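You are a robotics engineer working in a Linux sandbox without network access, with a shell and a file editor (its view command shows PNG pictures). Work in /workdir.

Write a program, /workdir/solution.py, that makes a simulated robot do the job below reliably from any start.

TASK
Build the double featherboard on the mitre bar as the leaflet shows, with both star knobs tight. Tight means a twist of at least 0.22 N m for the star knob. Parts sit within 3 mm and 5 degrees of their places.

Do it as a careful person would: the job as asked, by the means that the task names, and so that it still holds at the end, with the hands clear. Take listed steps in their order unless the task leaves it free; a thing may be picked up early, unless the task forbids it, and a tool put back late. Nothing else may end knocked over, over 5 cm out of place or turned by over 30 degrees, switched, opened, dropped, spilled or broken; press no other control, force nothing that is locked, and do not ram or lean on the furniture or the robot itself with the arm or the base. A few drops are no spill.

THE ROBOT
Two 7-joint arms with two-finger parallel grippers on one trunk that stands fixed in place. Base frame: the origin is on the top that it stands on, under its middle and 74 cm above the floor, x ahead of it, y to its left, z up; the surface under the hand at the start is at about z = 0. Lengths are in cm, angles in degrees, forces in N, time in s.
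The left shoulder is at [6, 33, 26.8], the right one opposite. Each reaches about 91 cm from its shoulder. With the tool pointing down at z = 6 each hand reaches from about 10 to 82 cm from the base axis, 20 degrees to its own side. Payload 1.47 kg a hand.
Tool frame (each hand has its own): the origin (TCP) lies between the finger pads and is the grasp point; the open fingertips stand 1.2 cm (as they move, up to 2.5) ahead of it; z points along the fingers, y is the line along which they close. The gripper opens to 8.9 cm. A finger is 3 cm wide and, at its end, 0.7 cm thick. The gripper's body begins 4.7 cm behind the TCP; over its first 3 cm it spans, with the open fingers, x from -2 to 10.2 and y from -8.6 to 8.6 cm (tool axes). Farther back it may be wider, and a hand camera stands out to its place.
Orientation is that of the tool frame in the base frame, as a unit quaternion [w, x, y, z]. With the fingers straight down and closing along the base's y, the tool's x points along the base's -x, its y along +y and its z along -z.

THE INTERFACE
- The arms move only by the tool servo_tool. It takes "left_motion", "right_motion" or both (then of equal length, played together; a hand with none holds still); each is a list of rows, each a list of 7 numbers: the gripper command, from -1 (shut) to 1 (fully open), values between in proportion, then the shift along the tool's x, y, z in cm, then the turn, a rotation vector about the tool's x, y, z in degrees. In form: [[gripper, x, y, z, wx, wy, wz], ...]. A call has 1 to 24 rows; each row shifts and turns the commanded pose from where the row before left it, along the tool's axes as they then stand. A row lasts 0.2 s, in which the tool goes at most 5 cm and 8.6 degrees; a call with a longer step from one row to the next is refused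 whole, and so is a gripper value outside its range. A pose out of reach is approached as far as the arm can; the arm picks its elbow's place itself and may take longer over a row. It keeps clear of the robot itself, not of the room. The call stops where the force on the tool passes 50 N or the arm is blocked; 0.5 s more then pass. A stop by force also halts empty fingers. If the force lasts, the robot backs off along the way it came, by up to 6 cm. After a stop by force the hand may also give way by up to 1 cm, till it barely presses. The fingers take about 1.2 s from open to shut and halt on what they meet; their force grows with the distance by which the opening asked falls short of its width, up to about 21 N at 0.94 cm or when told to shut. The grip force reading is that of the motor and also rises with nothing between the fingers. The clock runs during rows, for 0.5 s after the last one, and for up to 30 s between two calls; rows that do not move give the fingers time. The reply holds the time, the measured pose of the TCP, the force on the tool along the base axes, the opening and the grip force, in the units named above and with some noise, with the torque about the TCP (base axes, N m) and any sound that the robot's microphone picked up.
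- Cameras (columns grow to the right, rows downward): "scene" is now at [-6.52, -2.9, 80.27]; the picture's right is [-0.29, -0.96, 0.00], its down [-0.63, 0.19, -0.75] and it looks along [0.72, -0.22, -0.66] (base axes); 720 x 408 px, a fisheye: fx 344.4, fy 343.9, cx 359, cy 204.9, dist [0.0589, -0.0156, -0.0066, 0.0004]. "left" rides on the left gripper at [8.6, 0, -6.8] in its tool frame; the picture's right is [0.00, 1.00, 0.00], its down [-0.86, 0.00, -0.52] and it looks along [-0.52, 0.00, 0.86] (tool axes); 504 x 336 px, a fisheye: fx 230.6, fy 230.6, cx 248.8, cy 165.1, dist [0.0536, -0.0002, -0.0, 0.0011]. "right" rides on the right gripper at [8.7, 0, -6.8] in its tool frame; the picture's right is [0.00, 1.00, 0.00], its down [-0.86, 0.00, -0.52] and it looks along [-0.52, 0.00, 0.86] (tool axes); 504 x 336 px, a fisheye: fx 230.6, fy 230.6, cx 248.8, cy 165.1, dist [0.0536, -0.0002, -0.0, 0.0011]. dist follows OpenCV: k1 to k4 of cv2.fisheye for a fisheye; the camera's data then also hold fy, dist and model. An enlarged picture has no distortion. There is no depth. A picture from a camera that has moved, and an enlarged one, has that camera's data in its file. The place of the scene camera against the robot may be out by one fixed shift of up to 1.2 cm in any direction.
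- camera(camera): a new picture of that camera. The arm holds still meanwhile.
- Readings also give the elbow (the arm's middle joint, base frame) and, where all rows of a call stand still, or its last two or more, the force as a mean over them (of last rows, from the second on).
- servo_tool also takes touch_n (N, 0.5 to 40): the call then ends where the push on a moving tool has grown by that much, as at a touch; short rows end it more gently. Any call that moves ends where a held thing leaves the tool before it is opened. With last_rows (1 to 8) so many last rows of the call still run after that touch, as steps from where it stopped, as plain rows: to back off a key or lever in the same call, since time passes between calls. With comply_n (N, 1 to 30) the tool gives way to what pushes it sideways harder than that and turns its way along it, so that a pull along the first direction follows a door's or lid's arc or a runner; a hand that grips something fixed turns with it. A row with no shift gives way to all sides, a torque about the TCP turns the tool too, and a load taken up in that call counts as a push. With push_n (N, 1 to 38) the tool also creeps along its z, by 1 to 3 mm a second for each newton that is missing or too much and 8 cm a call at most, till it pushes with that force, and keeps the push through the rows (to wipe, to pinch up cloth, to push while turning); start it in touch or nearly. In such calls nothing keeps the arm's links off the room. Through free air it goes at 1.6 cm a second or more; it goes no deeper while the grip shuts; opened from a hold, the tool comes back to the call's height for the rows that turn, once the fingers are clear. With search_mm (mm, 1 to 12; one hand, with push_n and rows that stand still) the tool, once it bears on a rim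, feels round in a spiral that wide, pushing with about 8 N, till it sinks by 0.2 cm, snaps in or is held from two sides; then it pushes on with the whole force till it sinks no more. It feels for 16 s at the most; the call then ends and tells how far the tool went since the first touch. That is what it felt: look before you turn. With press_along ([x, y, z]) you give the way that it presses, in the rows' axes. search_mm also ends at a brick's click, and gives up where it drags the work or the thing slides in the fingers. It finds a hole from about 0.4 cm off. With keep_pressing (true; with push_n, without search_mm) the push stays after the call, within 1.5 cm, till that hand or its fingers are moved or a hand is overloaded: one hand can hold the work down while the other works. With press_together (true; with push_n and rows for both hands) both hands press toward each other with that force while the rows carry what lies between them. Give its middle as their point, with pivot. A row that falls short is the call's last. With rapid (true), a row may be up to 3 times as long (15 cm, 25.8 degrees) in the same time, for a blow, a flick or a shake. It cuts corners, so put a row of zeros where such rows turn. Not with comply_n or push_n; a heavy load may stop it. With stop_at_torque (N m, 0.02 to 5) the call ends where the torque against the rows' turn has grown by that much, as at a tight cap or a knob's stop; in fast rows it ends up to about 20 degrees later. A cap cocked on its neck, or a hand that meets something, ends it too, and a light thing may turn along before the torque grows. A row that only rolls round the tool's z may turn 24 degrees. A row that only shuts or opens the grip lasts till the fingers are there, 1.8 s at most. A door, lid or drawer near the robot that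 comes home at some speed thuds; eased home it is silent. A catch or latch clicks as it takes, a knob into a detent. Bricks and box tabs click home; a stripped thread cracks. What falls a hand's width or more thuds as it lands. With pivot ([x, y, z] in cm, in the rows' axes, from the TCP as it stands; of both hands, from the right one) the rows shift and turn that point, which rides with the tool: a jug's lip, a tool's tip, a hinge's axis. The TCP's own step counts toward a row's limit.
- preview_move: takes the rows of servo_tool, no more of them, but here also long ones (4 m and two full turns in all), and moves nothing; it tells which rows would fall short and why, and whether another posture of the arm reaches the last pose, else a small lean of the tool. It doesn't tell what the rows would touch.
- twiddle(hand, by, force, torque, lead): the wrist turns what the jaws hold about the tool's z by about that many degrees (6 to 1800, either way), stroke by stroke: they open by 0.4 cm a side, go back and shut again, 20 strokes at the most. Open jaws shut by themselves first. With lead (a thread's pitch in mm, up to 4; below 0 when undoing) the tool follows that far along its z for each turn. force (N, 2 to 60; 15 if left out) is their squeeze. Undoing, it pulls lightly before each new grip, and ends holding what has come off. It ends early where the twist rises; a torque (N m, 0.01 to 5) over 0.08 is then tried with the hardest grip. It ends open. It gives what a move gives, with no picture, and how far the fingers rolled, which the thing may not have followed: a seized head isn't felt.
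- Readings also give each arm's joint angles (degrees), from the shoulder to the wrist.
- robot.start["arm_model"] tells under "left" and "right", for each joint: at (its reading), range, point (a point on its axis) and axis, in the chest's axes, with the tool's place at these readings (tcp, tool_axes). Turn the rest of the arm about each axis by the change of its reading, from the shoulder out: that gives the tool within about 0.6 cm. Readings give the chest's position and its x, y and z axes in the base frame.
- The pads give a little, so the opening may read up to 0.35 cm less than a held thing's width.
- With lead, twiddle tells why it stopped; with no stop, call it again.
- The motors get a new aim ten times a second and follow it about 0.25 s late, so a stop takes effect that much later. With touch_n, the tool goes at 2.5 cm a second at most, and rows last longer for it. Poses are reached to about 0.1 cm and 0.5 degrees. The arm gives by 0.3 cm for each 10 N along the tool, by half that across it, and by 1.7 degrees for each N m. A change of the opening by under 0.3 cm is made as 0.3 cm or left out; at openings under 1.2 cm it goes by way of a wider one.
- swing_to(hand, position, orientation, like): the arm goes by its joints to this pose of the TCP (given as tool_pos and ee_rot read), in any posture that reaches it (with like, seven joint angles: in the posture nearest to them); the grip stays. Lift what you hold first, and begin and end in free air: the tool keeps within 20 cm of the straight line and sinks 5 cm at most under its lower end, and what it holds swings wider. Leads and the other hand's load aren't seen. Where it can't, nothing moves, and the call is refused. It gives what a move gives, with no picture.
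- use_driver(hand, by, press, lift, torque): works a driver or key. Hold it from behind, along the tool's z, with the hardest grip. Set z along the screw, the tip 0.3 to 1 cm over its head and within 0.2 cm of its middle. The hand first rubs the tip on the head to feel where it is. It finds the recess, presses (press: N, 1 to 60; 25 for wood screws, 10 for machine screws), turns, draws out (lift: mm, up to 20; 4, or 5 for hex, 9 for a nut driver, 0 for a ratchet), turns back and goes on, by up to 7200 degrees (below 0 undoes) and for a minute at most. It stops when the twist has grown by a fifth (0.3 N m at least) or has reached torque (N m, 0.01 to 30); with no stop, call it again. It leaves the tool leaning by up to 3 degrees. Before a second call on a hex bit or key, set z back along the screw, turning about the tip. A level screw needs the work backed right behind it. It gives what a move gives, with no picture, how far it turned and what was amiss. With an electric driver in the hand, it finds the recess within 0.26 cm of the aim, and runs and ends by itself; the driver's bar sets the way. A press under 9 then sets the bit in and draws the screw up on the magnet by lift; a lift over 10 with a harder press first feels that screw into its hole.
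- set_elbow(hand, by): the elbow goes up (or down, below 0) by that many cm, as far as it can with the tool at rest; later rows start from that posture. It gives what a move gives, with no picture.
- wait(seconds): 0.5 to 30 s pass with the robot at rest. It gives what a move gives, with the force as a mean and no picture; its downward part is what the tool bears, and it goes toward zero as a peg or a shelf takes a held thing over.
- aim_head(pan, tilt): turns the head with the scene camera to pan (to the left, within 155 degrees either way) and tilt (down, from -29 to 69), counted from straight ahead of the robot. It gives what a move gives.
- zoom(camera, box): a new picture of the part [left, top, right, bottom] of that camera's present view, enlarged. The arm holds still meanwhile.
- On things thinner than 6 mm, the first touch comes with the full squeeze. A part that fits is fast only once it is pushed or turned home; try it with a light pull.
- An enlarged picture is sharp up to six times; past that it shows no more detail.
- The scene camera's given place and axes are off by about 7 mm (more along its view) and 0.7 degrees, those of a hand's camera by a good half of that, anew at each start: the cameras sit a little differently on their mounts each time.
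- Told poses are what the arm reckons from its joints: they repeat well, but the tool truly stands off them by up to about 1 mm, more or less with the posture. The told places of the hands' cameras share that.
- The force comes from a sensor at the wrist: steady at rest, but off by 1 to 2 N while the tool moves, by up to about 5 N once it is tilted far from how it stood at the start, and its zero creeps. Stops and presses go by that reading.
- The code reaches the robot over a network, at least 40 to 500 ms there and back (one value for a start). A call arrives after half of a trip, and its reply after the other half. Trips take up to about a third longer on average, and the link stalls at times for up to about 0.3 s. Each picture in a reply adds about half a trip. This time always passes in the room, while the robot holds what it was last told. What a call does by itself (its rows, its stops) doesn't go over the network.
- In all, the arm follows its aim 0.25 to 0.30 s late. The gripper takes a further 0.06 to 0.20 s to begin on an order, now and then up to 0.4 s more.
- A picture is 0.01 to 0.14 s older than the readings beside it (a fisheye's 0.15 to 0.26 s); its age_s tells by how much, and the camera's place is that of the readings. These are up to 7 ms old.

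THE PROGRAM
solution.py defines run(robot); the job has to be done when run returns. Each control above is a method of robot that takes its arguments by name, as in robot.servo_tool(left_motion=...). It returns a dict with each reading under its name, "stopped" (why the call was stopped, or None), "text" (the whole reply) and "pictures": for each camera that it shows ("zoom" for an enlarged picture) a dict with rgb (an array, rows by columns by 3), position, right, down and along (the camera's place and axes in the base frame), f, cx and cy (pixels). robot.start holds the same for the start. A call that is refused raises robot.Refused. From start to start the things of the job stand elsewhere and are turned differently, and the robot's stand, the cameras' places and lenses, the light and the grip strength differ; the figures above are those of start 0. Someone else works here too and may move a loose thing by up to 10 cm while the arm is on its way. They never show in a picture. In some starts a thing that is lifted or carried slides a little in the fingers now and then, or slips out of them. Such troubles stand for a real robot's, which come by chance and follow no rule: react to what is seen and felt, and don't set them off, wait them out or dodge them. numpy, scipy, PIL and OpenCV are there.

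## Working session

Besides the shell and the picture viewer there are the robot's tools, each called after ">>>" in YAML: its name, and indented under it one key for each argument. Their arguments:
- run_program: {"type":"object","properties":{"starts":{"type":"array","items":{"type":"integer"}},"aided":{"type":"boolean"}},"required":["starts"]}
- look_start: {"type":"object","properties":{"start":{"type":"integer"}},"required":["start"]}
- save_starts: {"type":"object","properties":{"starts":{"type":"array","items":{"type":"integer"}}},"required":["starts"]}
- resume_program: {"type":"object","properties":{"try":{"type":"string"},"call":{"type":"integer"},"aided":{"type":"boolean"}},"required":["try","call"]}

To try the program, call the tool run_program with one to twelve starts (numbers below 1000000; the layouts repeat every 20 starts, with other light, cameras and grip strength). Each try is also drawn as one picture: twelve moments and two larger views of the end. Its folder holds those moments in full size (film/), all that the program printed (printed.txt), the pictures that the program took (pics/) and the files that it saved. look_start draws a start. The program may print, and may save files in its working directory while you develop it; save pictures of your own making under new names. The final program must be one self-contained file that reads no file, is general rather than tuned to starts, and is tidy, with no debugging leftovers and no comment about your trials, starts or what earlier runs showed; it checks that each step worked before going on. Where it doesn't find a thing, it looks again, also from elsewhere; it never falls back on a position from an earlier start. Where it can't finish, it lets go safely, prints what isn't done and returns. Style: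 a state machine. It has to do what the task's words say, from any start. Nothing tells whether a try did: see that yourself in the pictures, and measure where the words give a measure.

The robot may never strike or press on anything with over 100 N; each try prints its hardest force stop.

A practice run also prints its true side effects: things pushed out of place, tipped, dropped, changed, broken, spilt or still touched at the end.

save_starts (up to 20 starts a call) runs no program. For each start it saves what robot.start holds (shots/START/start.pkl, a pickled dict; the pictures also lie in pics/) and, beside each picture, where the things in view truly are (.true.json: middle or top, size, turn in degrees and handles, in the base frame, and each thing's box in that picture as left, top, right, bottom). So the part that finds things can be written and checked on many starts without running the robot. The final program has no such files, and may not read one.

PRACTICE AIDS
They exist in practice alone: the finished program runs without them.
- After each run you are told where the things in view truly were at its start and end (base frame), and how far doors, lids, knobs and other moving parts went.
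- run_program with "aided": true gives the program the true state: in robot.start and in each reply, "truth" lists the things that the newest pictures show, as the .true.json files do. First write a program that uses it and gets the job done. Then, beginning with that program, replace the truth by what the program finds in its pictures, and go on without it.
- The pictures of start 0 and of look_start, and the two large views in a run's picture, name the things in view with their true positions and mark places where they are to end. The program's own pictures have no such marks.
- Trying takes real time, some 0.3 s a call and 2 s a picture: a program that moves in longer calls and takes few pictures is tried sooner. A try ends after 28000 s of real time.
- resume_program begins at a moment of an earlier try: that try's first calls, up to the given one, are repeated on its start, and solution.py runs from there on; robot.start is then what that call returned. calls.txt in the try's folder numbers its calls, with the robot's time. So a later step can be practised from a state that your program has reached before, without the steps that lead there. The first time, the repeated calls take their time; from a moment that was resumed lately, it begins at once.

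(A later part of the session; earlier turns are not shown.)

```bash
cd /workdir && cat src/1_geometry.py src/2_shapes.py
```

```text
"""Builds the double featherboard on the mitre bar, in the order of the leaflet.

Parts are found by matching their outlines in the pictures and measured by fitting
their edges. A state machine fetches each part, lowers it over the studs, screws the
knobs tight and checks every step by sight and by feel. Lengths are in cm, angles in
degrees, forces in N; a pose is a 4 x 4 matrix in the base frame unless said otherwise.
"""
import re
from contextlib import suppress
from dataclasses import dataclass, replace
from functools import cached_property
from itertools import product

import cv2
import numpy as np
from scipy.optimize import least_squares
from scipy.spatial.transform import Rotation

UP = np.array([0.0, 0.0, 1.0])


# ---------------------------------------------------------------- poses

def pose(position=(0, 0, 0), turn=(0, 0, 0)):
    """The pose at a position, turned by a rotation vector."""
    matrix = np.eye(4)
    matrix[:3, :3] = Rotation.from_rotvec(np.array(turn, float), degrees=True).as_matrix()
    matrix[:3, 3] = position
    return matrix


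def frame(axes, position):
    """The pose whose axes are the columns of a nearly orthonormal matrix."""
    matrix = pose(position)
    matrix[:3, :3] = Rotation.from_matrix(axes).as_matrix()
    return matrix


def level(x, y, z, yaw=0.0):
    return pose((x, y, z), (0, 0, yaw))


def pointing_down(position, yaw):
    """A tool pose with the fingers down; at yaw 0 they close along the base's y."""
    return level(*position, yaw) @ pose(turn=(0, 180, 0))


def leaning(angle):
    """Leans a tool about the line along which it closes; above zero its camera rises."""
    return pose(turn=(0, angle, 0))


def inverse(matrix):
    return np.linalg.inv(matrix)


def apply(matrix, points):
    return np.asarray(points, float) @ matrix[:3, :3].T + matrix[:3, 3]


def shifted(matrix, shift):
    return pose(shift) @ matrix


def at_height(matrix, z):
    return shifted(matrix, (0, 0, z - matrix[2, 3]))


def nudged(matrix, step):
    """The pose shifted by step[:3] and turned about its own origin by step[3:]."""
    result = pose(turn=step[3:]) @ matrix
    result[:3, 3] = matrix[:3, 3] + step[:3]
    return result


def turned_about(point, turn):
    return pose(point, turn) @ pose(np.negative(point))


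def turn_of(matrix):
    return Rotation.from_matrix(matrix[:3, :3]).as_rotvec(degrees=True)


def angle_between(a, b):
    return float(np.linalg.norm(turn_of(inverse(a) @ b)))


def yaw_of(matrix):
    return np.degrees(np.arctan2(-matrix[0, 1], matrix[1, 1]))


def tilt_of(matrix):
    return np.degrees(np.arccos(np.clip(matrix[2, 2], -1, 1)))


def wrapped(angle, period=360.0):
    return (angle + period / 2) % period - period / 2


def unit(vectors):
    return vectors / np.maximum(np.linalg.norm(vectors, axis=-1, keepdims=True), 1e-9)


def apart(a, b):
    """The level distance between the origins of two poses."""
    return float(np.hypot(*(a[:2, 3] - b[:2, 3])))


# ---------------------------------------------------------------- the kit
# A part's origin is the middle of its underside, between its holes; y runs along the
# bar and x toward the combs' teeth.

BOARD_TOP = 2.0
BAR_THICKNESS = 0.93
STUD_TOP = 8.23
STUD_TIP = BOARD_TOP + STUD_TOP
STUD_RADIUS = 0.4
STUDS = (-4.5, 4.5)


def segment(a, b, gap=0.2):
    """Points along a straight edge, each followed by the edge's direction."""
    a, b = np.array(a, float), np.array(b, float)
    count = max(1, round(np.linalg.norm(b - a) / gap))
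    share = (np.arange(count)[:, None] + 0.5) / count
    return np.hstack([a + share * (b - a), np.tile(unit(b - a), (count, 1))])


def polygon(corners, z, gap=0.2):
    return np.vstack([segment((*a, z), (*b, z), gap)
                      for a, b in zip(corners, corners[1:] + corners[:1])])


def rectangle(half_x, half_y):
    return [(-half_x, -half_y), (half_x, -half_y), (half_x, half_y), (-half_x, half_y)]


def circle(radius, z, y=0.0, count=32):
    angle = np.arange(count) * 2 * np.pi / count
    cos, sin, zero = np.cos(angle), np.sin(angle), np.zeros(count)
    return np.column_stack([radius * cos, y + radius * sin, zero + z, -sin, cos, zero])


def star_radius(angle):
    return 1.7 + 0.29 * np.cos(6 * angle)


def star(inset, z, count=96):
    """The rim of a knob's star; one of its lobes points along y."""
    angle = np.arange(count) * 2 * np.pi / count
    radius = star_radius(angle)
    points = np.column_stack([radius * np.sin(angle), radius * np.cos(angle), np.full(count, z)])
    along = unit(np.roll(points, -1, 0) - np.roll(points, 1, 0))
    return np.hstack([points - inset * np.cross(UP, along), along])


def cylinder_edges(y, radius, low, high, eye, foot=False):
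    """The two flanks of an upright cylinder as seen from eye, and the near half of its foot."""
    offset = eye[:2] - (0.0, y)
    toward = np.arctan2(offset[1], offset[0])
    spread = np.arccos(min(1.0, radius / max(np.linalg.norm(offset), 1e-9)))
    edges = []
    for angle in (toward - spread, toward + spread):
        base = (radius * np.cos(angle), y + radius * np.sin(angle))
        edges.append(segment((*base, low), (*base, high), 0.12))
    if foot:
        rim = circle(radius, low, y, 48)
        edges.append(rim[(rim[:, :2] - (0.0, y)) @ unit(offset) > radius * np.cos(spread)])
    return np.vstack(edges)


@dataclass(eq=False)
class Kind:
    """What one kind of part looks like and how it is held."""
    name: str
    height: float
    outline: list                # corners of the footprint
    top: np.ndarray              # edges that show from any side above
    face: np.ndarray             # points on the top face
    tint: tuple                  # weights on log red, green, blue: high on the part, low round it
    period: float                # turn after which it looks the same; 0 for a round part
    cylinders: tuple = ()        # y, radius, low, high and whether the foot shows
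    width: float = 0.0           # between the fingers
    grip_x: float = 0.0          # middle of the grip
    grip_z: float = 0.0          # fingertips over the underside
    rests: tuple = (0.0,)        # heights over the board at which it is laid out
    stand: tuple = ()            # outlines of what it is laid out on
    tilts: tuple = (0,)          # tilts in which it may come to rest after a fall
    reversible: bool = False     # fits either way up

    def edges(self, eye):
        top = self.top
        if eye[2] < self.height and not self.long:
            top = top[(top[:, :2] @ eye[:2] > 0) & (np.hypot(top[:, 0], top[:, 1]) > 1)]
        return np.vstack([top] + [cylinder_edges(*c[:4], eye, *c[4:]) for c in self.cylinders])

    @cached_property
    def radius(self):
        return float(np.linalg.norm(self.outline, axis=1).max())

    @property
    def long(self):
        return self.radius > 3

    @cached_property
    def hull(self):
        return np.vstack([polygon(self.outline, z, 0.4)[:, :3] for z in (0.0, self.height)])

    @cached_property
    def solid(self):
        """Points on the hull and all over the top."""
        steps = np.arange(-self.radius, self.radius, 0.5)
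        top = [(x, y, self.height) for x, y in product(steps, steps) if self.covers(x, y)]
        return np.vstack([self.hull, top])

    @cached_property
    def middle(self):
        return np.array([self.grip_x, 0.0, self.height / 2])

    @cached_property
    def surround(self):
        """Points a little outside of the footprint, at the height of the top face."""
        rim = polygon(self.outline, self.face[0, 2], 0.5)
        return rim[:, :3] + 0.9 * np.cross(rim[:, 3:], UP)

    @cached_property
    def forms(self):
        """The kind itself and, for a comb, its mirror image, which is how it looks upside down."""
        if self.period < 360:
            return [self]
        outline = [(x, -y) for x, y in self.outline[::-1]]
        return [self, replace(self, outline=outline, top=self.top * (1, -1, 1, 1, -1, 1))]

    def covers(self, x, y):
        return cv2.pointPolygonTest(np.float32(self.outline), (x, y), False) > 0

    def resembles(self, other):
        return abs(self.radius - other.radius) < 0.3

    def lowest(self, place):
        return float(apply(place, self.hull)[:, 2].min())


class Knob(Kind):
    """Its edges are rounded, so only its silhouette is crisp."""
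    HUB_RADIUS, HUB_HEIGHT, FILLET = 1.0, 1.4, 0.3

    def outside(self, points):
        """About how far the points lie outside of the knob; below zero inside."""
        x, y, z = np.moveaxis(points, -1, 0)
        radius, angle = np.hypot(x, y), np.arctan2(x, y)
        side = (radius - star_radius(angle)) / np.hypot(1, np.sin(6 * angle))
        side = np.maximum(side + self.FILLET, 0)
        top = np.maximum(z - self.height + self.FILLET, 0)
        return np.minimum(np.maximum(np.hypot(side, top) - self.FILLET, self.HUB_HEIGHT - z),
                          np.maximum(radius - self.HUB_RADIUS, np.maximum(-z, z - 2.0)))

    @cached_property
    def rims(self):
        fillet = [star(self.FILLET * (1 - np.cos(angle)), self.height - self.FILLET * (1 - np.sin(angle)))
                  for angle in np.radians((10, 35, 60, 85))]
        return np.vstack(fillet + [star(0, self.HUB_HEIGHT), circle(self.HUB_RADIUS, 0, count=48)])

    @cached_property
    def hull(self):
        return self.rims[::2, :3]

    def edges(self, eye):
        rim = star(0, 0, 384)
        facing = np.cross(rim[:, 3:], rim[:, :3] - eye)[:, 2] > 0
        flanks = [segment((x, y, self.HUB_HEIGHT), (x, y, self.height - self.FILLET), 0.15)
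                  for x, y in rim[facing != np.roll(facing, 1), :2]]
        edges = np.vstack([self.rims, cylinder_edges(0, self.HUB_RADIUS, 0, self.HUB_HEIGHT, eye), *flanks])
        steps = 4.0 * np.linspace(-1, 1, 60) * np.abs(np.linspace(-1, 1, 60))
        rays = edges[:, None, :3] + steps[:, None] * unit(edges[:, :3] - eye)[:, None]
        return edges[self.outside(rays).min(1) > -0.01]


def disc(radius):
    return [tuple(point) for point in circle(radius, 0.0, count=12)[:, :2]]


def strip(half_y, xs, z):
    return np.array([(x, y, z) for x in xs for y in np.linspace(-half_y, half_y, 24)
                     if abs(abs(y) - STUDS[1]) > 0.7])


def comb(name, tint):
    corners = [(-1.6, 8.0), (-1.6, -8.0)]
    for start in np.linspace(-8.0, 7.58, 21):
        corners += [(1.4, start), (4.0, start - 1.6), (4.0, start - 1.18), (1.4, start + 0.42)]
    teeth = polygon(corners, 1.6, 0.6)
    body = polygon([(1.4, 8.0), (-1.6, 8.0), (-1.6, -8.0), (1.4, -8.0)], 1.6, 0.12)
    top = [teeth[teeth[:, 0] > 1.39], body[body[:, 0] < 1.39]]
    top += [circle(0.465, 1.6, y, 48) for y in STUDS]
    outline = [(-1.6, -8.0), (1.4, -8.0), (4.0, -9.6), (4.0, 6.4), (1.4, 8.0), (-1.6, 8.0)]
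    return Kind(name, 1.6, outline, np.vstack(top), strip(7.5, (-1.0, 0.0, 0.9), 1.6), tint, 360,
                width=5.6, grip_x=1.2, grip_z=0.15)


BAR = Kind("mitre bar", STUD_TOP, rectangle(1.5, 10.5),
           np.vstack([polygon(rectangle(1.47, 10.47), BAR_THICKNESS - 0.04, 0.25)]
                     + [circle(0.3, STUD_TOP, y) for y in STUDS]),
           strip(10.0, (-1.0, 1.0), BAR_THICKNESS), (-2.5, 0.0, 2.5), 180,
           cylinders=tuple((y, STUD_RADIUS, 1.4, STUD_TOP - 0.2) for y in STUDS))
BAR_BODY = replace(BAR, height=BAR_THICKNESS)
CRADLE = replace(BAR, height=0.8, outline=[(side * x, side * y) for side in (1, -1) for x, y in (
    (1.05, -11.95), (1.05, -7.4), (2.95, -7.4), (2.95, 7.4), (1.05, 7.4), (1.05, 11.95))])
WALNUT = comb("walnut comb", (-0.3, -1.0, -0.3))
MAPLE = comb("maple comb", (0.0, 1.0, 1.5))
STRAP = Kind("clamp strap", 0.8, rectangle(1.2, 6.5),
             np.vstack([polygon(rectangle(1.19, 6.49), 0.8, 0.15)]
                       + [circle(0.465, 0.8, y, 40) for y in STUDS]),
             strip(6.0, (-0.7, 0.0, 0.7), 0.8), (-1.0, 0.0, 1.0), 180, width=2.4, grip_z=-0.3,
             rests=(0.8, 0.0), reversible=True,
             stand=tuple(polygon([(x, y + side) for x, y in rectangle(2.2, 0.4)], 0.0)
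                         for side in (-2.6, 2.6)))
SPACER = Kind("spacer", 2.2, disc(1.3),
              np.vstack([circle(1.25, 2.2, count=64), circle(0.455, 2.2, count=40)]),
              circle(0.85, 2.2)[:, :3], (0.0, -0.8, -0.6), 0, ((0.0, 1.3, 0.05, 2.1, True),),
              width=2.6, grip_z=0.3, stand=(circle(0.35, 1.5),), tilts=(0, 25, 90), reversible=True)
WASHER = Kind("thick washer", 0.3, disc(1.2),
              np.vstack([circle(1.15, 0.3, count=64), circle(0.445, 0.3, count=40)]),
              circle(0.8, 0.3)[:, :3], (-2.6, 0.4, 3.4), 0, ((0.0, 1.2, 0.03, 0.25, True),),
              width=2.4, grip_z=-0.4, rests=(1.2, 0.0), stand=(circle(0.7, 0.0),), tilts=(0, 25),
              reversible=True)
KNOB = Knob("star knob", 2.78, disc(2.0), star(0.03, 2.62),
            np.vstack([circle(r, 2.78, count=16)[:, :3] for r in (0.5, 1.1)]), (2.0, -2.0, 0.0), 60,
            width=3.53, grip_z=0.7, tilts=(0, 25, 61.5, 90, 160, 180))


def stud_tips(covered, studs):
    """What shows of the studs over a stack of that height."""
    low = min(covered + 0.15, STUD_TOP - 0.5)
    return replace(BAR, top=np.vstack([circle(0.3, STUD_TOP, y, 48) for y in studs]),
                   cylinders=tuple((y, STUD_RADIUS - 0.01, low, STUD_TOP - 0.2) for y in studs))


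@dataclass
class Step:
    """One part of the leaflet: seat is its underside over the bar's, y its place along the bar."""
    kind: Kind
    seat: float
    y: float

    @property
    def place(self):
        return pose((0, self.y, self.seat))


def leaflet_steps():
    steps, seat = [], BAR_THICKNESS
    for kind, places in ((WALNUT, (0.0,)), (SPACER, STUDS), (MAPLE, (0.0,)), (STRAP, (0.0,)),
                         (WASHER, STUDS), (KNOB, STUDS)):
        steps += [Step(kind, seat, y) for y in places]
        seat += kind.height
    return steps
```

```bash
cd /workdir && cat src/3_vision.py
```

```text
# ---------------------------------------------------------------- seeing

def sample(image, uv):
    """The image at the pixel positions uv, of shape (rows, columns, 2); zero outside."""
    return cv2.remap(image, uv.astype(np.float32), None, cv2.INTER_LINEAR)


def edge_field(image, blur, floor):
    """Per pixel, the edge's doubled angle as a vector whose length nears 1 on a clear edge."""
    smooth = cv2.GaussianBlur(image, (0, 0), blur)
    gx = cv2.Sobel(smooth, cv2.CV_32F, 1, 0, scale=0.125)
    gy = cv2.Sobel(smooth, cv2.CV_32F, 0, 1, scale=0.125)
    energy = (gx * gx + gy * gy).sum(2)
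    noise = max(floor ** 2, 4.0 * float(np.percentile(energy[::3, ::3], 35)))
    return np.dstack([(gx * gx - gy * gy).sum(2), (2 * gx * gy).sum(2)]) / (energy + noise)[..., None]


def doubled(directions):
    """The doubled angle of the normals of plane directions, as in edge_field."""
    x, y = np.moveaxis(unit(directions), -1, 0)
    return np.stack([y * y - x * x, -2 * x * y], -1)


class View:
    """A picture and the camera that took it; mount corrects the camera's told pose."""

    def __init__(self, picture, mount=np.eye(4)):
        self.picture = picture
        self.told = frame(np.array([picture[k] for k in ("right", "down", "along")]).T,
                          picture["position"])
        self.pose = self.told @ mount
        self.fields = {}

    @cached_property
    def image(self):
        return np.log(self.picture["rgb"].astype(np.float32) + 15.0)

    @cached_property
    def smooth(self):
        return cv2.GaussianBlur(self.image, (0, 0), 0.9)

    def field(self, place, slack):
        """The edge field, blurred so that it forgives a miss of about slack at that place."""
        blur = max(1.3, round(2 * slack * float(self.scale(place[:3, 3]))) / 2)
        if blur not in self.fields:
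            self.fields[blur] = edge_field(self.image, blur, 0.0104 / blur)
        return self.fields[blur]

    def pixels(self, local):
        """Where points, given in the camera's axes, show in the picture."""
        p = self.picture
        if "dist" in p:
            radius = np.maximum(np.hypot(local[..., 0], local[..., 1]), 1e-9)
            angle = np.minimum(np.arctan2(radius, local[..., 2]), 1.5)
            scale = angle * np.polyval([*p["dist"][::-1], 1.0], angle ** 2) / radius
        else:
            scale = 1.0 / np.maximum(local[..., 2], 1e-3)
        return local[..., :2] * scale[..., None] * (p["f"], p.get("fy", p["f"])) + (p["cx"], p["cy"])

    def project(self, points):
        return self.pixels(apply(inverse(self.pose), points))

    def inside(self, uv, margin=3.0):
        size = np.array(self.picture["rgb"].shape[1::-1])
        return np.all((uv >= margin) & (uv <= size - 1 - margin), axis=-1)

    def scale(self, points):
        """Pixels per cm at these points."""
        return self.picture["f"] / np.linalg.norm(points - self.pose[:3, 3], axis=-1)

    def edges(self, kind, place):
        """A part's edges from here: points of the part, their pixels and their directions."""
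        edges = kind.edges(apply(inverse(place), self.pose[:3, 3]))
        uv = self.project(apply(place, edges[:, :3]))
        along = self.project(apply(place, edges[:, :3] + 0.01 * edges[:, 3:])) - uv
        return edges[:, :3], uv, unit(along)


def outline_match(view, kind, place):
    """How well the picture's edges run along those of a part at this place, up to 1."""
    _, uv, along = view.edges(kind, place)
    seen = max(view.inside(uv).sum(), 0.7 * len(uv))
    return float((sample(view.field(place, 0.04), uv[None])[0] * doubled(along)).sum() / seen)


def tint_match(view, kind, place):
    """How far a part's face stands out from its surround in its own colour, about 1 if clearly."""
    tints = []
    for points in (kind.face, kind.surround):
        uv = view.project(apply(place, points))
        uv = uv[view.inside(uv)]
        if len(uv) < 5:
            return 0.0
        tints.append(np.median(sample(view.smooth, uv[None])[0] @ kind.tint))
    return float(tints[0] - tints[1])


def nearest_edges(view, kind, place, reach):
    """Pairs the part's edges with the picture's within reach: points, pixels, normals, weights."""
    points, uv, along = view.edges(kind, place)
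    scale = view.scale(apply(place, points))
    normal = along[:, ::-1] * (1, -1)
    span = max(2.5, reach * float(scale.mean()))
    offsets = np.arange(-np.ceil(span) - 1, np.ceil(span) + 1.25, 0.5)
    line = uv[:, None] + offsets[:, None] * normal[:, None]
    profile = sum(sample(view.smooth, line + side * along[:, None]) for side in (-1.5, 0.0, 1.5))
    slope = np.linalg.norm(profile[:, 2:] - profile[:, :-2], axis=2) / 3
    before, middle, after = slope[:, :-2], slope[:, 1:-1], slope[:, 2:]
    offsets = offsets[2:-2]
    merit = np.sqrt(middle) * np.exp(-1.5 * (offsets / span) ** 2)
    merit *= (middle >= before) & (middle > after)
    best = np.arange(len(uv)), merit.argmax(1)
    bend = np.minimum(before[best] - 2 * middle[best] + after[best], -1e-9)
    found = offsets[best[1]] + 0.25 * np.clip((before[best] - after[best]) / bend, -1, 1)
    uv = uv + found[:, None] * normal
    weight = np.clip((sample(view.field(place, 0), uv[None])[0] * doubled(along)).sum(1), 0, 1) ** 2
    keep = view.inside(uv, span + 2) & (merit[best] > 0) & (weight > 0.05)
    return points[keep], uv[keep], (normal / scale[:, None])[keep], weight[keep]


def fit(views, kind, start, spread, reaches=(0.3, 0.15, 0.08, 0.05), mount_spread=(0,) * 6):
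    """Fits a part's pose to the edges in the views.

    spread tells how far the pose may differ from start in each of its six ways (see
    nudged), mount_spread the same for the camera on its mount. Returns both corrections
    applied: the pose, and the mount's change.
    """
    spreads = np.array([*spread, *mount_spread], float)
    free = spreads > 0

    def poses(values):
        step = np.zeros(12)
        step[free] = values * spreads[free]
        return nudged(start, step[:6]), pose(step[6:9], step[9:])

    def misses(values, pairs):
        place, change = poses(values)
        return np.concatenate([
            ((view.pixels(apply(inverse(camera @ change) @ place, points)) - uv) * normal).sum(1)
            for view, camera, (points, uv, normal, _) in zip(views, cameras, pairs)])

    cameras = [view.pose for view in views]
    values = np.zeros(free.sum())
    for reach in reaches:
        for _ in range(2):
            pairs = [nearest_edges(view, kind, poses(values)[0], reach) for view in views]
            weight = np.concatenate([pair[3] * 60 / max(len(pair[3]), 60) for pair in pairs])
            for _ in range(3):
                miss = misses(values, pairs)
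                slopes = np.column_stack([(misses(values + 1e-3 * way, pairs) - miss) / 1e-3
                                          for way in np.eye(len(values))])
                trust = weight / (1 + (3 * miss / reach) ** 2) ** 2 / (0.4 * reach) ** 2
                values = values - np.linalg.solve(
                    (slopes.T * trust) @ slopes + np.eye(len(values)),
                    (slopes.T * trust) @ miss + values)
            for view, camera in zip(views, cameras):
                view.pose = camera @ poses(values)[1]
    return poses(values)


def spot(view, kind, z, box, least=0.4):
    """Likely poses of a part that lies level at height z within box (x0, y0, x1, y1)."""
    cell = 0.14 if kind.long else 0.1
    half = int((kind.radius + 1.2) / cell)
    xs = np.arange(box[0] - half * cell, box[2] + (half + 1) * cell, cell)
    ys = np.arange(box[1] - half * cell, box[3] + (half + 1) * cell, cell)
    top = kind.face[0, 2]
    plane = np.stack([*np.meshgrid(xs, ys), np.full((len(ys), len(xs)), z + top)], -1)
    uv = view.project(plane)
    seen = cv2.erode(view.inside(uv).astype(np.uint8), np.ones((7, 7), np.uint8)) > 0
    if seen.sum() < 100:
        return []
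    shrink = float(np.median(view.scale(plane[seen]))) * cell
    flat = sample(cv2.GaussianBlur(view.image, (0, 0), max(0.3, 0.4 * shrink)), uv)
    flat[~seen] = flat[seen].mean(0)
    edges = edge_field(flat, 1.0, 0.02) * seen[..., None]
    tint = flat @ np.array(kind.tint, np.float32)
    rim = kind.top[np.abs(kind.top[:, 2] - top) < 0.2]

    def stamp(points, values, turn):
        patch = np.zeros((2 * half + 1, 2 * half + 1, np.shape(values)[-1]), np.float32)
        column, row = (np.round(apply(turn, points)[:, :2] / cell).astype(int) + half).T
        np.add.at(patch, (row, column), np.asarray(values) / len(points))
        return patch

    best = np.full((len(ys) - 2 * half, len(xs) - 2 * half), -9.0, np.float32)
    best_yaw = np.zeros_like(best)
    for yaw in np.arange(0, max(kind.period, 1), min(10.0, 20.0 / kind.radius)):
        turn = level(0, 0, 0, yaw)
        lines = stamp(rim[:, :3], doubled(apply(turn, rim[:, 3:])[:, :2]), turn)
        contrast = stamp(kind.face, [1.0], turn) - stamp(kind.surround, [1.0], turn)
        score = cv2.matchTemplate(edges, lines, cv2.TM_CCORR)
        score += 0.5 * np.clip(cv2.matchTemplate(tint, contrast, cv2.TM_CCORR), -0.6, 0.6)
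        better = score > best
        best[better], best_yaw[better] = score[better], yaw
    places = []
    while len(places) < 4 and best.max() > least:
        row, column = np.unravel_index(best.argmax(), best.shape)
        places.append(level(xs[column + half], ys[row + half], z, best_yaw[row, column]))
        cv2.circle(best, (int(column), int(row)), int(1.2 / cell), -9.0, -1)
    return places


def box_round(place, margin):
    x, y = place[:2, 3]
    return x - margin, y - margin, x + margin, y + margin


def box_corners(box):
    return np.array([(x, y, BOARD_TOP + 1.0) for x in box[::2] for y in box[1::2]])


@dataclass(eq=False)
class Sighting:
    kind: Kind
    place: np.ndarray
    match: float
    tint: float = 0.0

    @property
    def middle(self):
        return apply(self.place, self.kind.middle)

    @property
    def flat(self):
        return tilt_of(self.place) < 1

    @property
    def stand(self):
        """Outlines of what the part is laid out on, if it lies at the height for that."""
        laid_out = self.flat and abs(self.place[2, 3] - BOARD_TOP - self.kind.rests[0]) < 0.15
        return [apply(self.place, outline[:, :3]) for outline in self.kind.stand if laid_out]

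    @property
    def telling_tint(self):
        """Whether its colour vouches for it; of the tilted parts, only for the red knobs."""
        return self.tint > 0.4 if self.flat else self.kind is KNOB and self.tint > 0.8

    @property
    def merit(self):
        usual = 0.1 * (self.flat and not self.kind.long) + 0.06 * bool(self.stand)
        return self.match + 0.5 * min(self.tint, 1.0) + usual

    def agrees_with(self, other):
        return (self.kind is other.kind and np.linalg.norm(self.middle - other.middle) < 0.6
                and abs(tilt_of(self.place) - tilt_of(other.place)) < 10)


def seem_apart(view, one, other):
    """How far apart two parts show in a view, in cm."""
    middles = np.array([one.middle, other.middle])
    return float(np.linalg.norm(np.diff(view.project(middles), axis=0)) / view.scale(middles).mean())


def sightings(view, kind, box, heights, slack=0.1):
    """The parts of a kind that lie in box at one of the heights, the best first.

    slack is how far their height may seem to be off in this view.
    """
    found = []
    for z in heights:
        for place in spot(view, kind, z, box):
            tint = tint_match(view, kind, place)
            if tint > 0.15:
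                spread = (0.5, 0.5, slack, 0, 0, 3.0 if kind.period else 0)
                place = fit([view], kind, place, spread, (0.3, 0.15, 0.08))[0]
                found.append(Sighting(kind, place, outline_match(view, kind, place), tint))
    return sorted((one for one in found if one.match > 0.55), key=lambda one: -one.merit)


def best_fit(view, kind, place, spread, slack):
    """The best fit of a part that may stand off place by about slack, to any side."""
    places = [fit([view], kind, shifted(place, (x, y, 0)), spread, (0.15, 0.08, 0.05, 0.04))[0]
              for x, y in product(np.arange(-slack, slack + 0.1, 0.2), repeat=2)]
    return max((Sighting(kind, place, outline_match(view, kind, place)) for place in places),
               key=lambda one: one.match)


def aligned(view, kind, place, reach):
    """The part shifted level, by up to about reach, to where its edges match best."""
    middle = apply(place, kind.middle)
    ray, scale = middle - view.pose[:3, 3], float(view.scale(middle))
    steps = np.linspace(-reach, reach, 25)
    shifts = np.stack(np.meshgrid(steps, steps), -1).reshape(-1, 2)
    _, uv, along = view.edges(kind, place)
    some = slice(None, None, max(1, len(uv) // 100))
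    field = sample(view.field(place, max(reach / 17, 0.03)), uv[some] + scale * shifts[:, None])
    scores = (field * doubled(along[some])).sum(2).mean(1)
    across = view.pose[:3, :2] @ shifts[scores.argmax()]
    return Sighting(kind, shifted(place, across - ray * across[2] / ray[2]), scores.max())


def strays(view, kind, box, height, floor_under):
    """Like sightings, but for parts that have fallen to about that height and may lie tilted."""
    found = []
    eye = view.pose[:3, 3]
    for lead in spot(view, kind, height, box, least=0.3):
        tint = tint_match(view, kind, lead)
        if tint < 0.4 and height == BOARD_TOP:
            continue
        ray = apply(lead, kind.middle + kind.height / 2 * UP) - eye
        guesses = []
        for turn in resting_turns(kind, lead) if tint > 0.4 else [level(0, 0, 0, yaw_of(lead))]:
            lying = min(floor_under(eye + ray), height) - kind.lowest(turn)
            z = height - 0.3 if height > STUD_TIP - 0.1 else lying
            middle = eye + ray * (z + apply(turn, kind.middle)[2] - eye[2]) / ray[2]
            guesses.append(aligned(view, kind, shifted(turn, middle - apply(turn, kind.middle)), 1.2))
        for guess in sorted(guesses, key=lambda guess: -guess.match)[:6]:
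            place = resting_place([view], kind, guess.place, floor_under)
            if not kind.long or place[:3, 2] @ unit(ray) < -0.3:    # edge on, any straight line matches
                found.append(Sighting(kind, place, outline_match(view, kind, place), tint))
    return [one for one in found if one.match > (0.55 if one.telling_tint else 0.7)]


def resting_turns(kind, lead):
    """The ways in which a fallen part may be turned; a long one about as lead shows it."""
    if kind.long:
        return [level(0, 0, 0, yaw_of(lead)) @ pose(turn=(pitch, roll, 0))
                for pitch in (-24, -16, -8, 0, 8, 16, 24) for roll in range(-45, 46, 15)]
    return [level(0, 0, 0, yaw) @ pose(turn=(0, tilt, 0)) for tilt in kind.tilts
            for yaw in np.arange(0, 360 if tilt % 180 else max(kind.period, 1), 15)]


def distinct(view, found):
    """The best of each group of sightings that show the same thing."""
    best = []
    for one in sorted(found, key=lambda one: -one.merit):
        if all(seem_apart(view, one, other) > min(one.kind.radius, other.kind.radius, 4.0)
               for other in best):
            best.append(one)
    return best


def likeliest(found, place):
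    """Of the sightings that are about as good as the best, the one nearest to place."""
    best = max(one.merit for one in found)
    return min((one for one in found if one.merit > best - 0.15), key=lambda one: apart(one.place, place))


def zoom_box(lens, camera, points):
    """The part of a camera's wide view that holds the points; lens is any such view."""
    uv = lens.pixels(apply(inverse(camera), points))
    size = np.array(lens.picture["rgb"].shape[1::-1])
    low = np.clip(uv.min(0), 0, size - 30)
    high = np.clip(uv.max(0), low + 30, size)
    return [int(value) for value in (*low, *high)]


def mount_from(views, bars):
    """The camera mount's correction and the bar's pose that agree best with single-view fits."""
    def poses(values):
        return pose(values[:3], values[3:6]), level(*values[6:8], BOARD_TOP, values[8])

    def misses(values):
        mount, bar = poses(values)
        return np.concatenate([0.05 * values[:6]] + [
            (apply(inverse(view.told @ mount) @ bar, BAR.hull[::8])
             - apply(inverse(view.pose) @ seen, BAR.hull[::8])).ravel()
            for view, seen in zip(views, bars)])

    start = [0] * 6 + [*bars[0][:2, 3], yaw_of(bars[0])]
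    return poses(least_squares(misses, start, loss="soft_l1", f_scale=0.05).x)


def resting_heights(kind, place, floor_under):
    """The heights at which a part may lie level about there: on what is below, or as it was laid out."""
    middle = apply(place, kind.middle)
    floors = {floor_under(middle + (x, y, 0)) for x, y in product((-1.5, 0, 1.5), repeat=2)}
    return floors | {BOARD_TOP + kind.rests[0]} if floor_under(middle) == BOARD_TOP else floors


def resting_place(views, kind, guess, floor_under):
    """A loose part's pose; if it is nearly level and at a usual height, the last view settles it."""
    spin = 2.0 if kind.period else 0
    sway = 1.0 if tilt_of(guess) < 1 else 4.0
    free = fit(views, kind, guess, (0.3, 0.3, 0.3, sway, sway, max(spin, sway - 1)))[0]
    rest = min(resting_heights(kind, free, floor_under), key=lambda z: abs(z - free[2, 3]))
    if tilt_of(free) > (1.5 if kind.long else 10) or abs(free[2, 3] - rest) > 0.35:
        return free
    flat = level(*free[:2, 3], rest, yaw_of(free))
    return fit(views[-1:], kind, flat, (0.2, 0.2, 0, 0, 0, spin), (0.2, 0.1, 0.05))[0]


def close_place(far, near, part, floor_under):
    """Where a part lies that was sighted in the far view, which tells its height and tilt poorly."""
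    kind, eye = part.kind, far.pose[:3, 3]
    turn = level(0, 0, 0, yaw_of(part.place))
    guesses = [part]
    for z in resting_heights(kind, part.place, floor_under):
        middle = eye + (part.middle - eye) * (z + kind.middle[2] - eye[2]) / (part.middle[2] - eye[2])
        guess = Sighting(kind, shifted(turn, middle - apply(turn, kind.middle)), 0.0)
        if abs(middle[2] - part.middle[2]) < 2.0 and not guess.agrees_with(part):
            guesses.append(guess)
    places = [resting_place([far, near], kind, guess.place, floor_under) for guess in guesses]
    return max((Sighting(kind, place, outline_match(near, kind, place)) for place in places),
               key=lambda one: one.merit)


def fitted_place(view, kind, place, slack):
    """How a part shows that should be at this place on the stack; a knob may be turned and higher."""
    if kind is KNOB:
        guesses = [aligned(view, kind, place @ level(0, 0, z, yaw), max(slack, 0.25))
                   for z in (0, 0.25, 0.5, 0.75) for yaw in range(0, 60, 5)]
        place = max(guesses, key=lambda guess: guess.match).place
        slack = 0.0
    return best_fit(view, kind, place, (0.08, 0.08, 0.05, 0, 0, 2 if kind.period else 0), slack)


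def held_place(view, kind, grip, way, slack):
    """Where a part sits in the fingers, though it may have swung from grip or slid along way.

    All poses are in the tool's frame here. One view does not tell depth well, so the part
    may have shifted along the tool's x by about slack only.
    """
    edges = kind.edges(apply(inverse(grip), view.pose[:3, 3]))
    edges = edges[::max(1, len(edges) // 150)]
    field = view.field(grip, 0.03)
    slides = np.outer(sorted(np.arange(-2.0, 2.01, 0.04), key=abs), way)
    to_camera = inverse(view.pose)
    guesses = []
    for swing in (0, -2, 2, -4, 4, -7, 7, -10, 10, -14, 14, -20, 20, -28, 28):
        swung = turned_about(apply(grip, kind.middle), (0, swing, 0)) @ grip
        local = apply(to_camera, apply(swung, edges[:, :3])[None] + slides[:, None])
        uv = view.pixels(local)
        along = view.pixels(local + 0.01 * edges[:, 3:] @ (to_camera @ swung)[:3, :3].T) - uv
        score = (sample(field, uv) * doubled(along)).sum(2).mean(1)
        guesses.append((score.max(), shifted(swung, slides[score.argmax()])))
    starts = [grip] + [start for _, start in sorted(guesses, key=lambda guess: -guess[0])[:3]]
    spread = (slack, 0.1, 0.1, 1.0, 1.0, 1.0 if kind.period else 0)
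    places = [fit([view], kind, start, spread, (0.12, 0.07, 0.04))[0] for start in starts]
    matches = [outline_match(view, kind, place) for place in places]
    best = 0 if matches[0] > max(matches) - 0.06 else int(np.argmax(matches))
    return Sighting(kind, places[best], matches[best])
```

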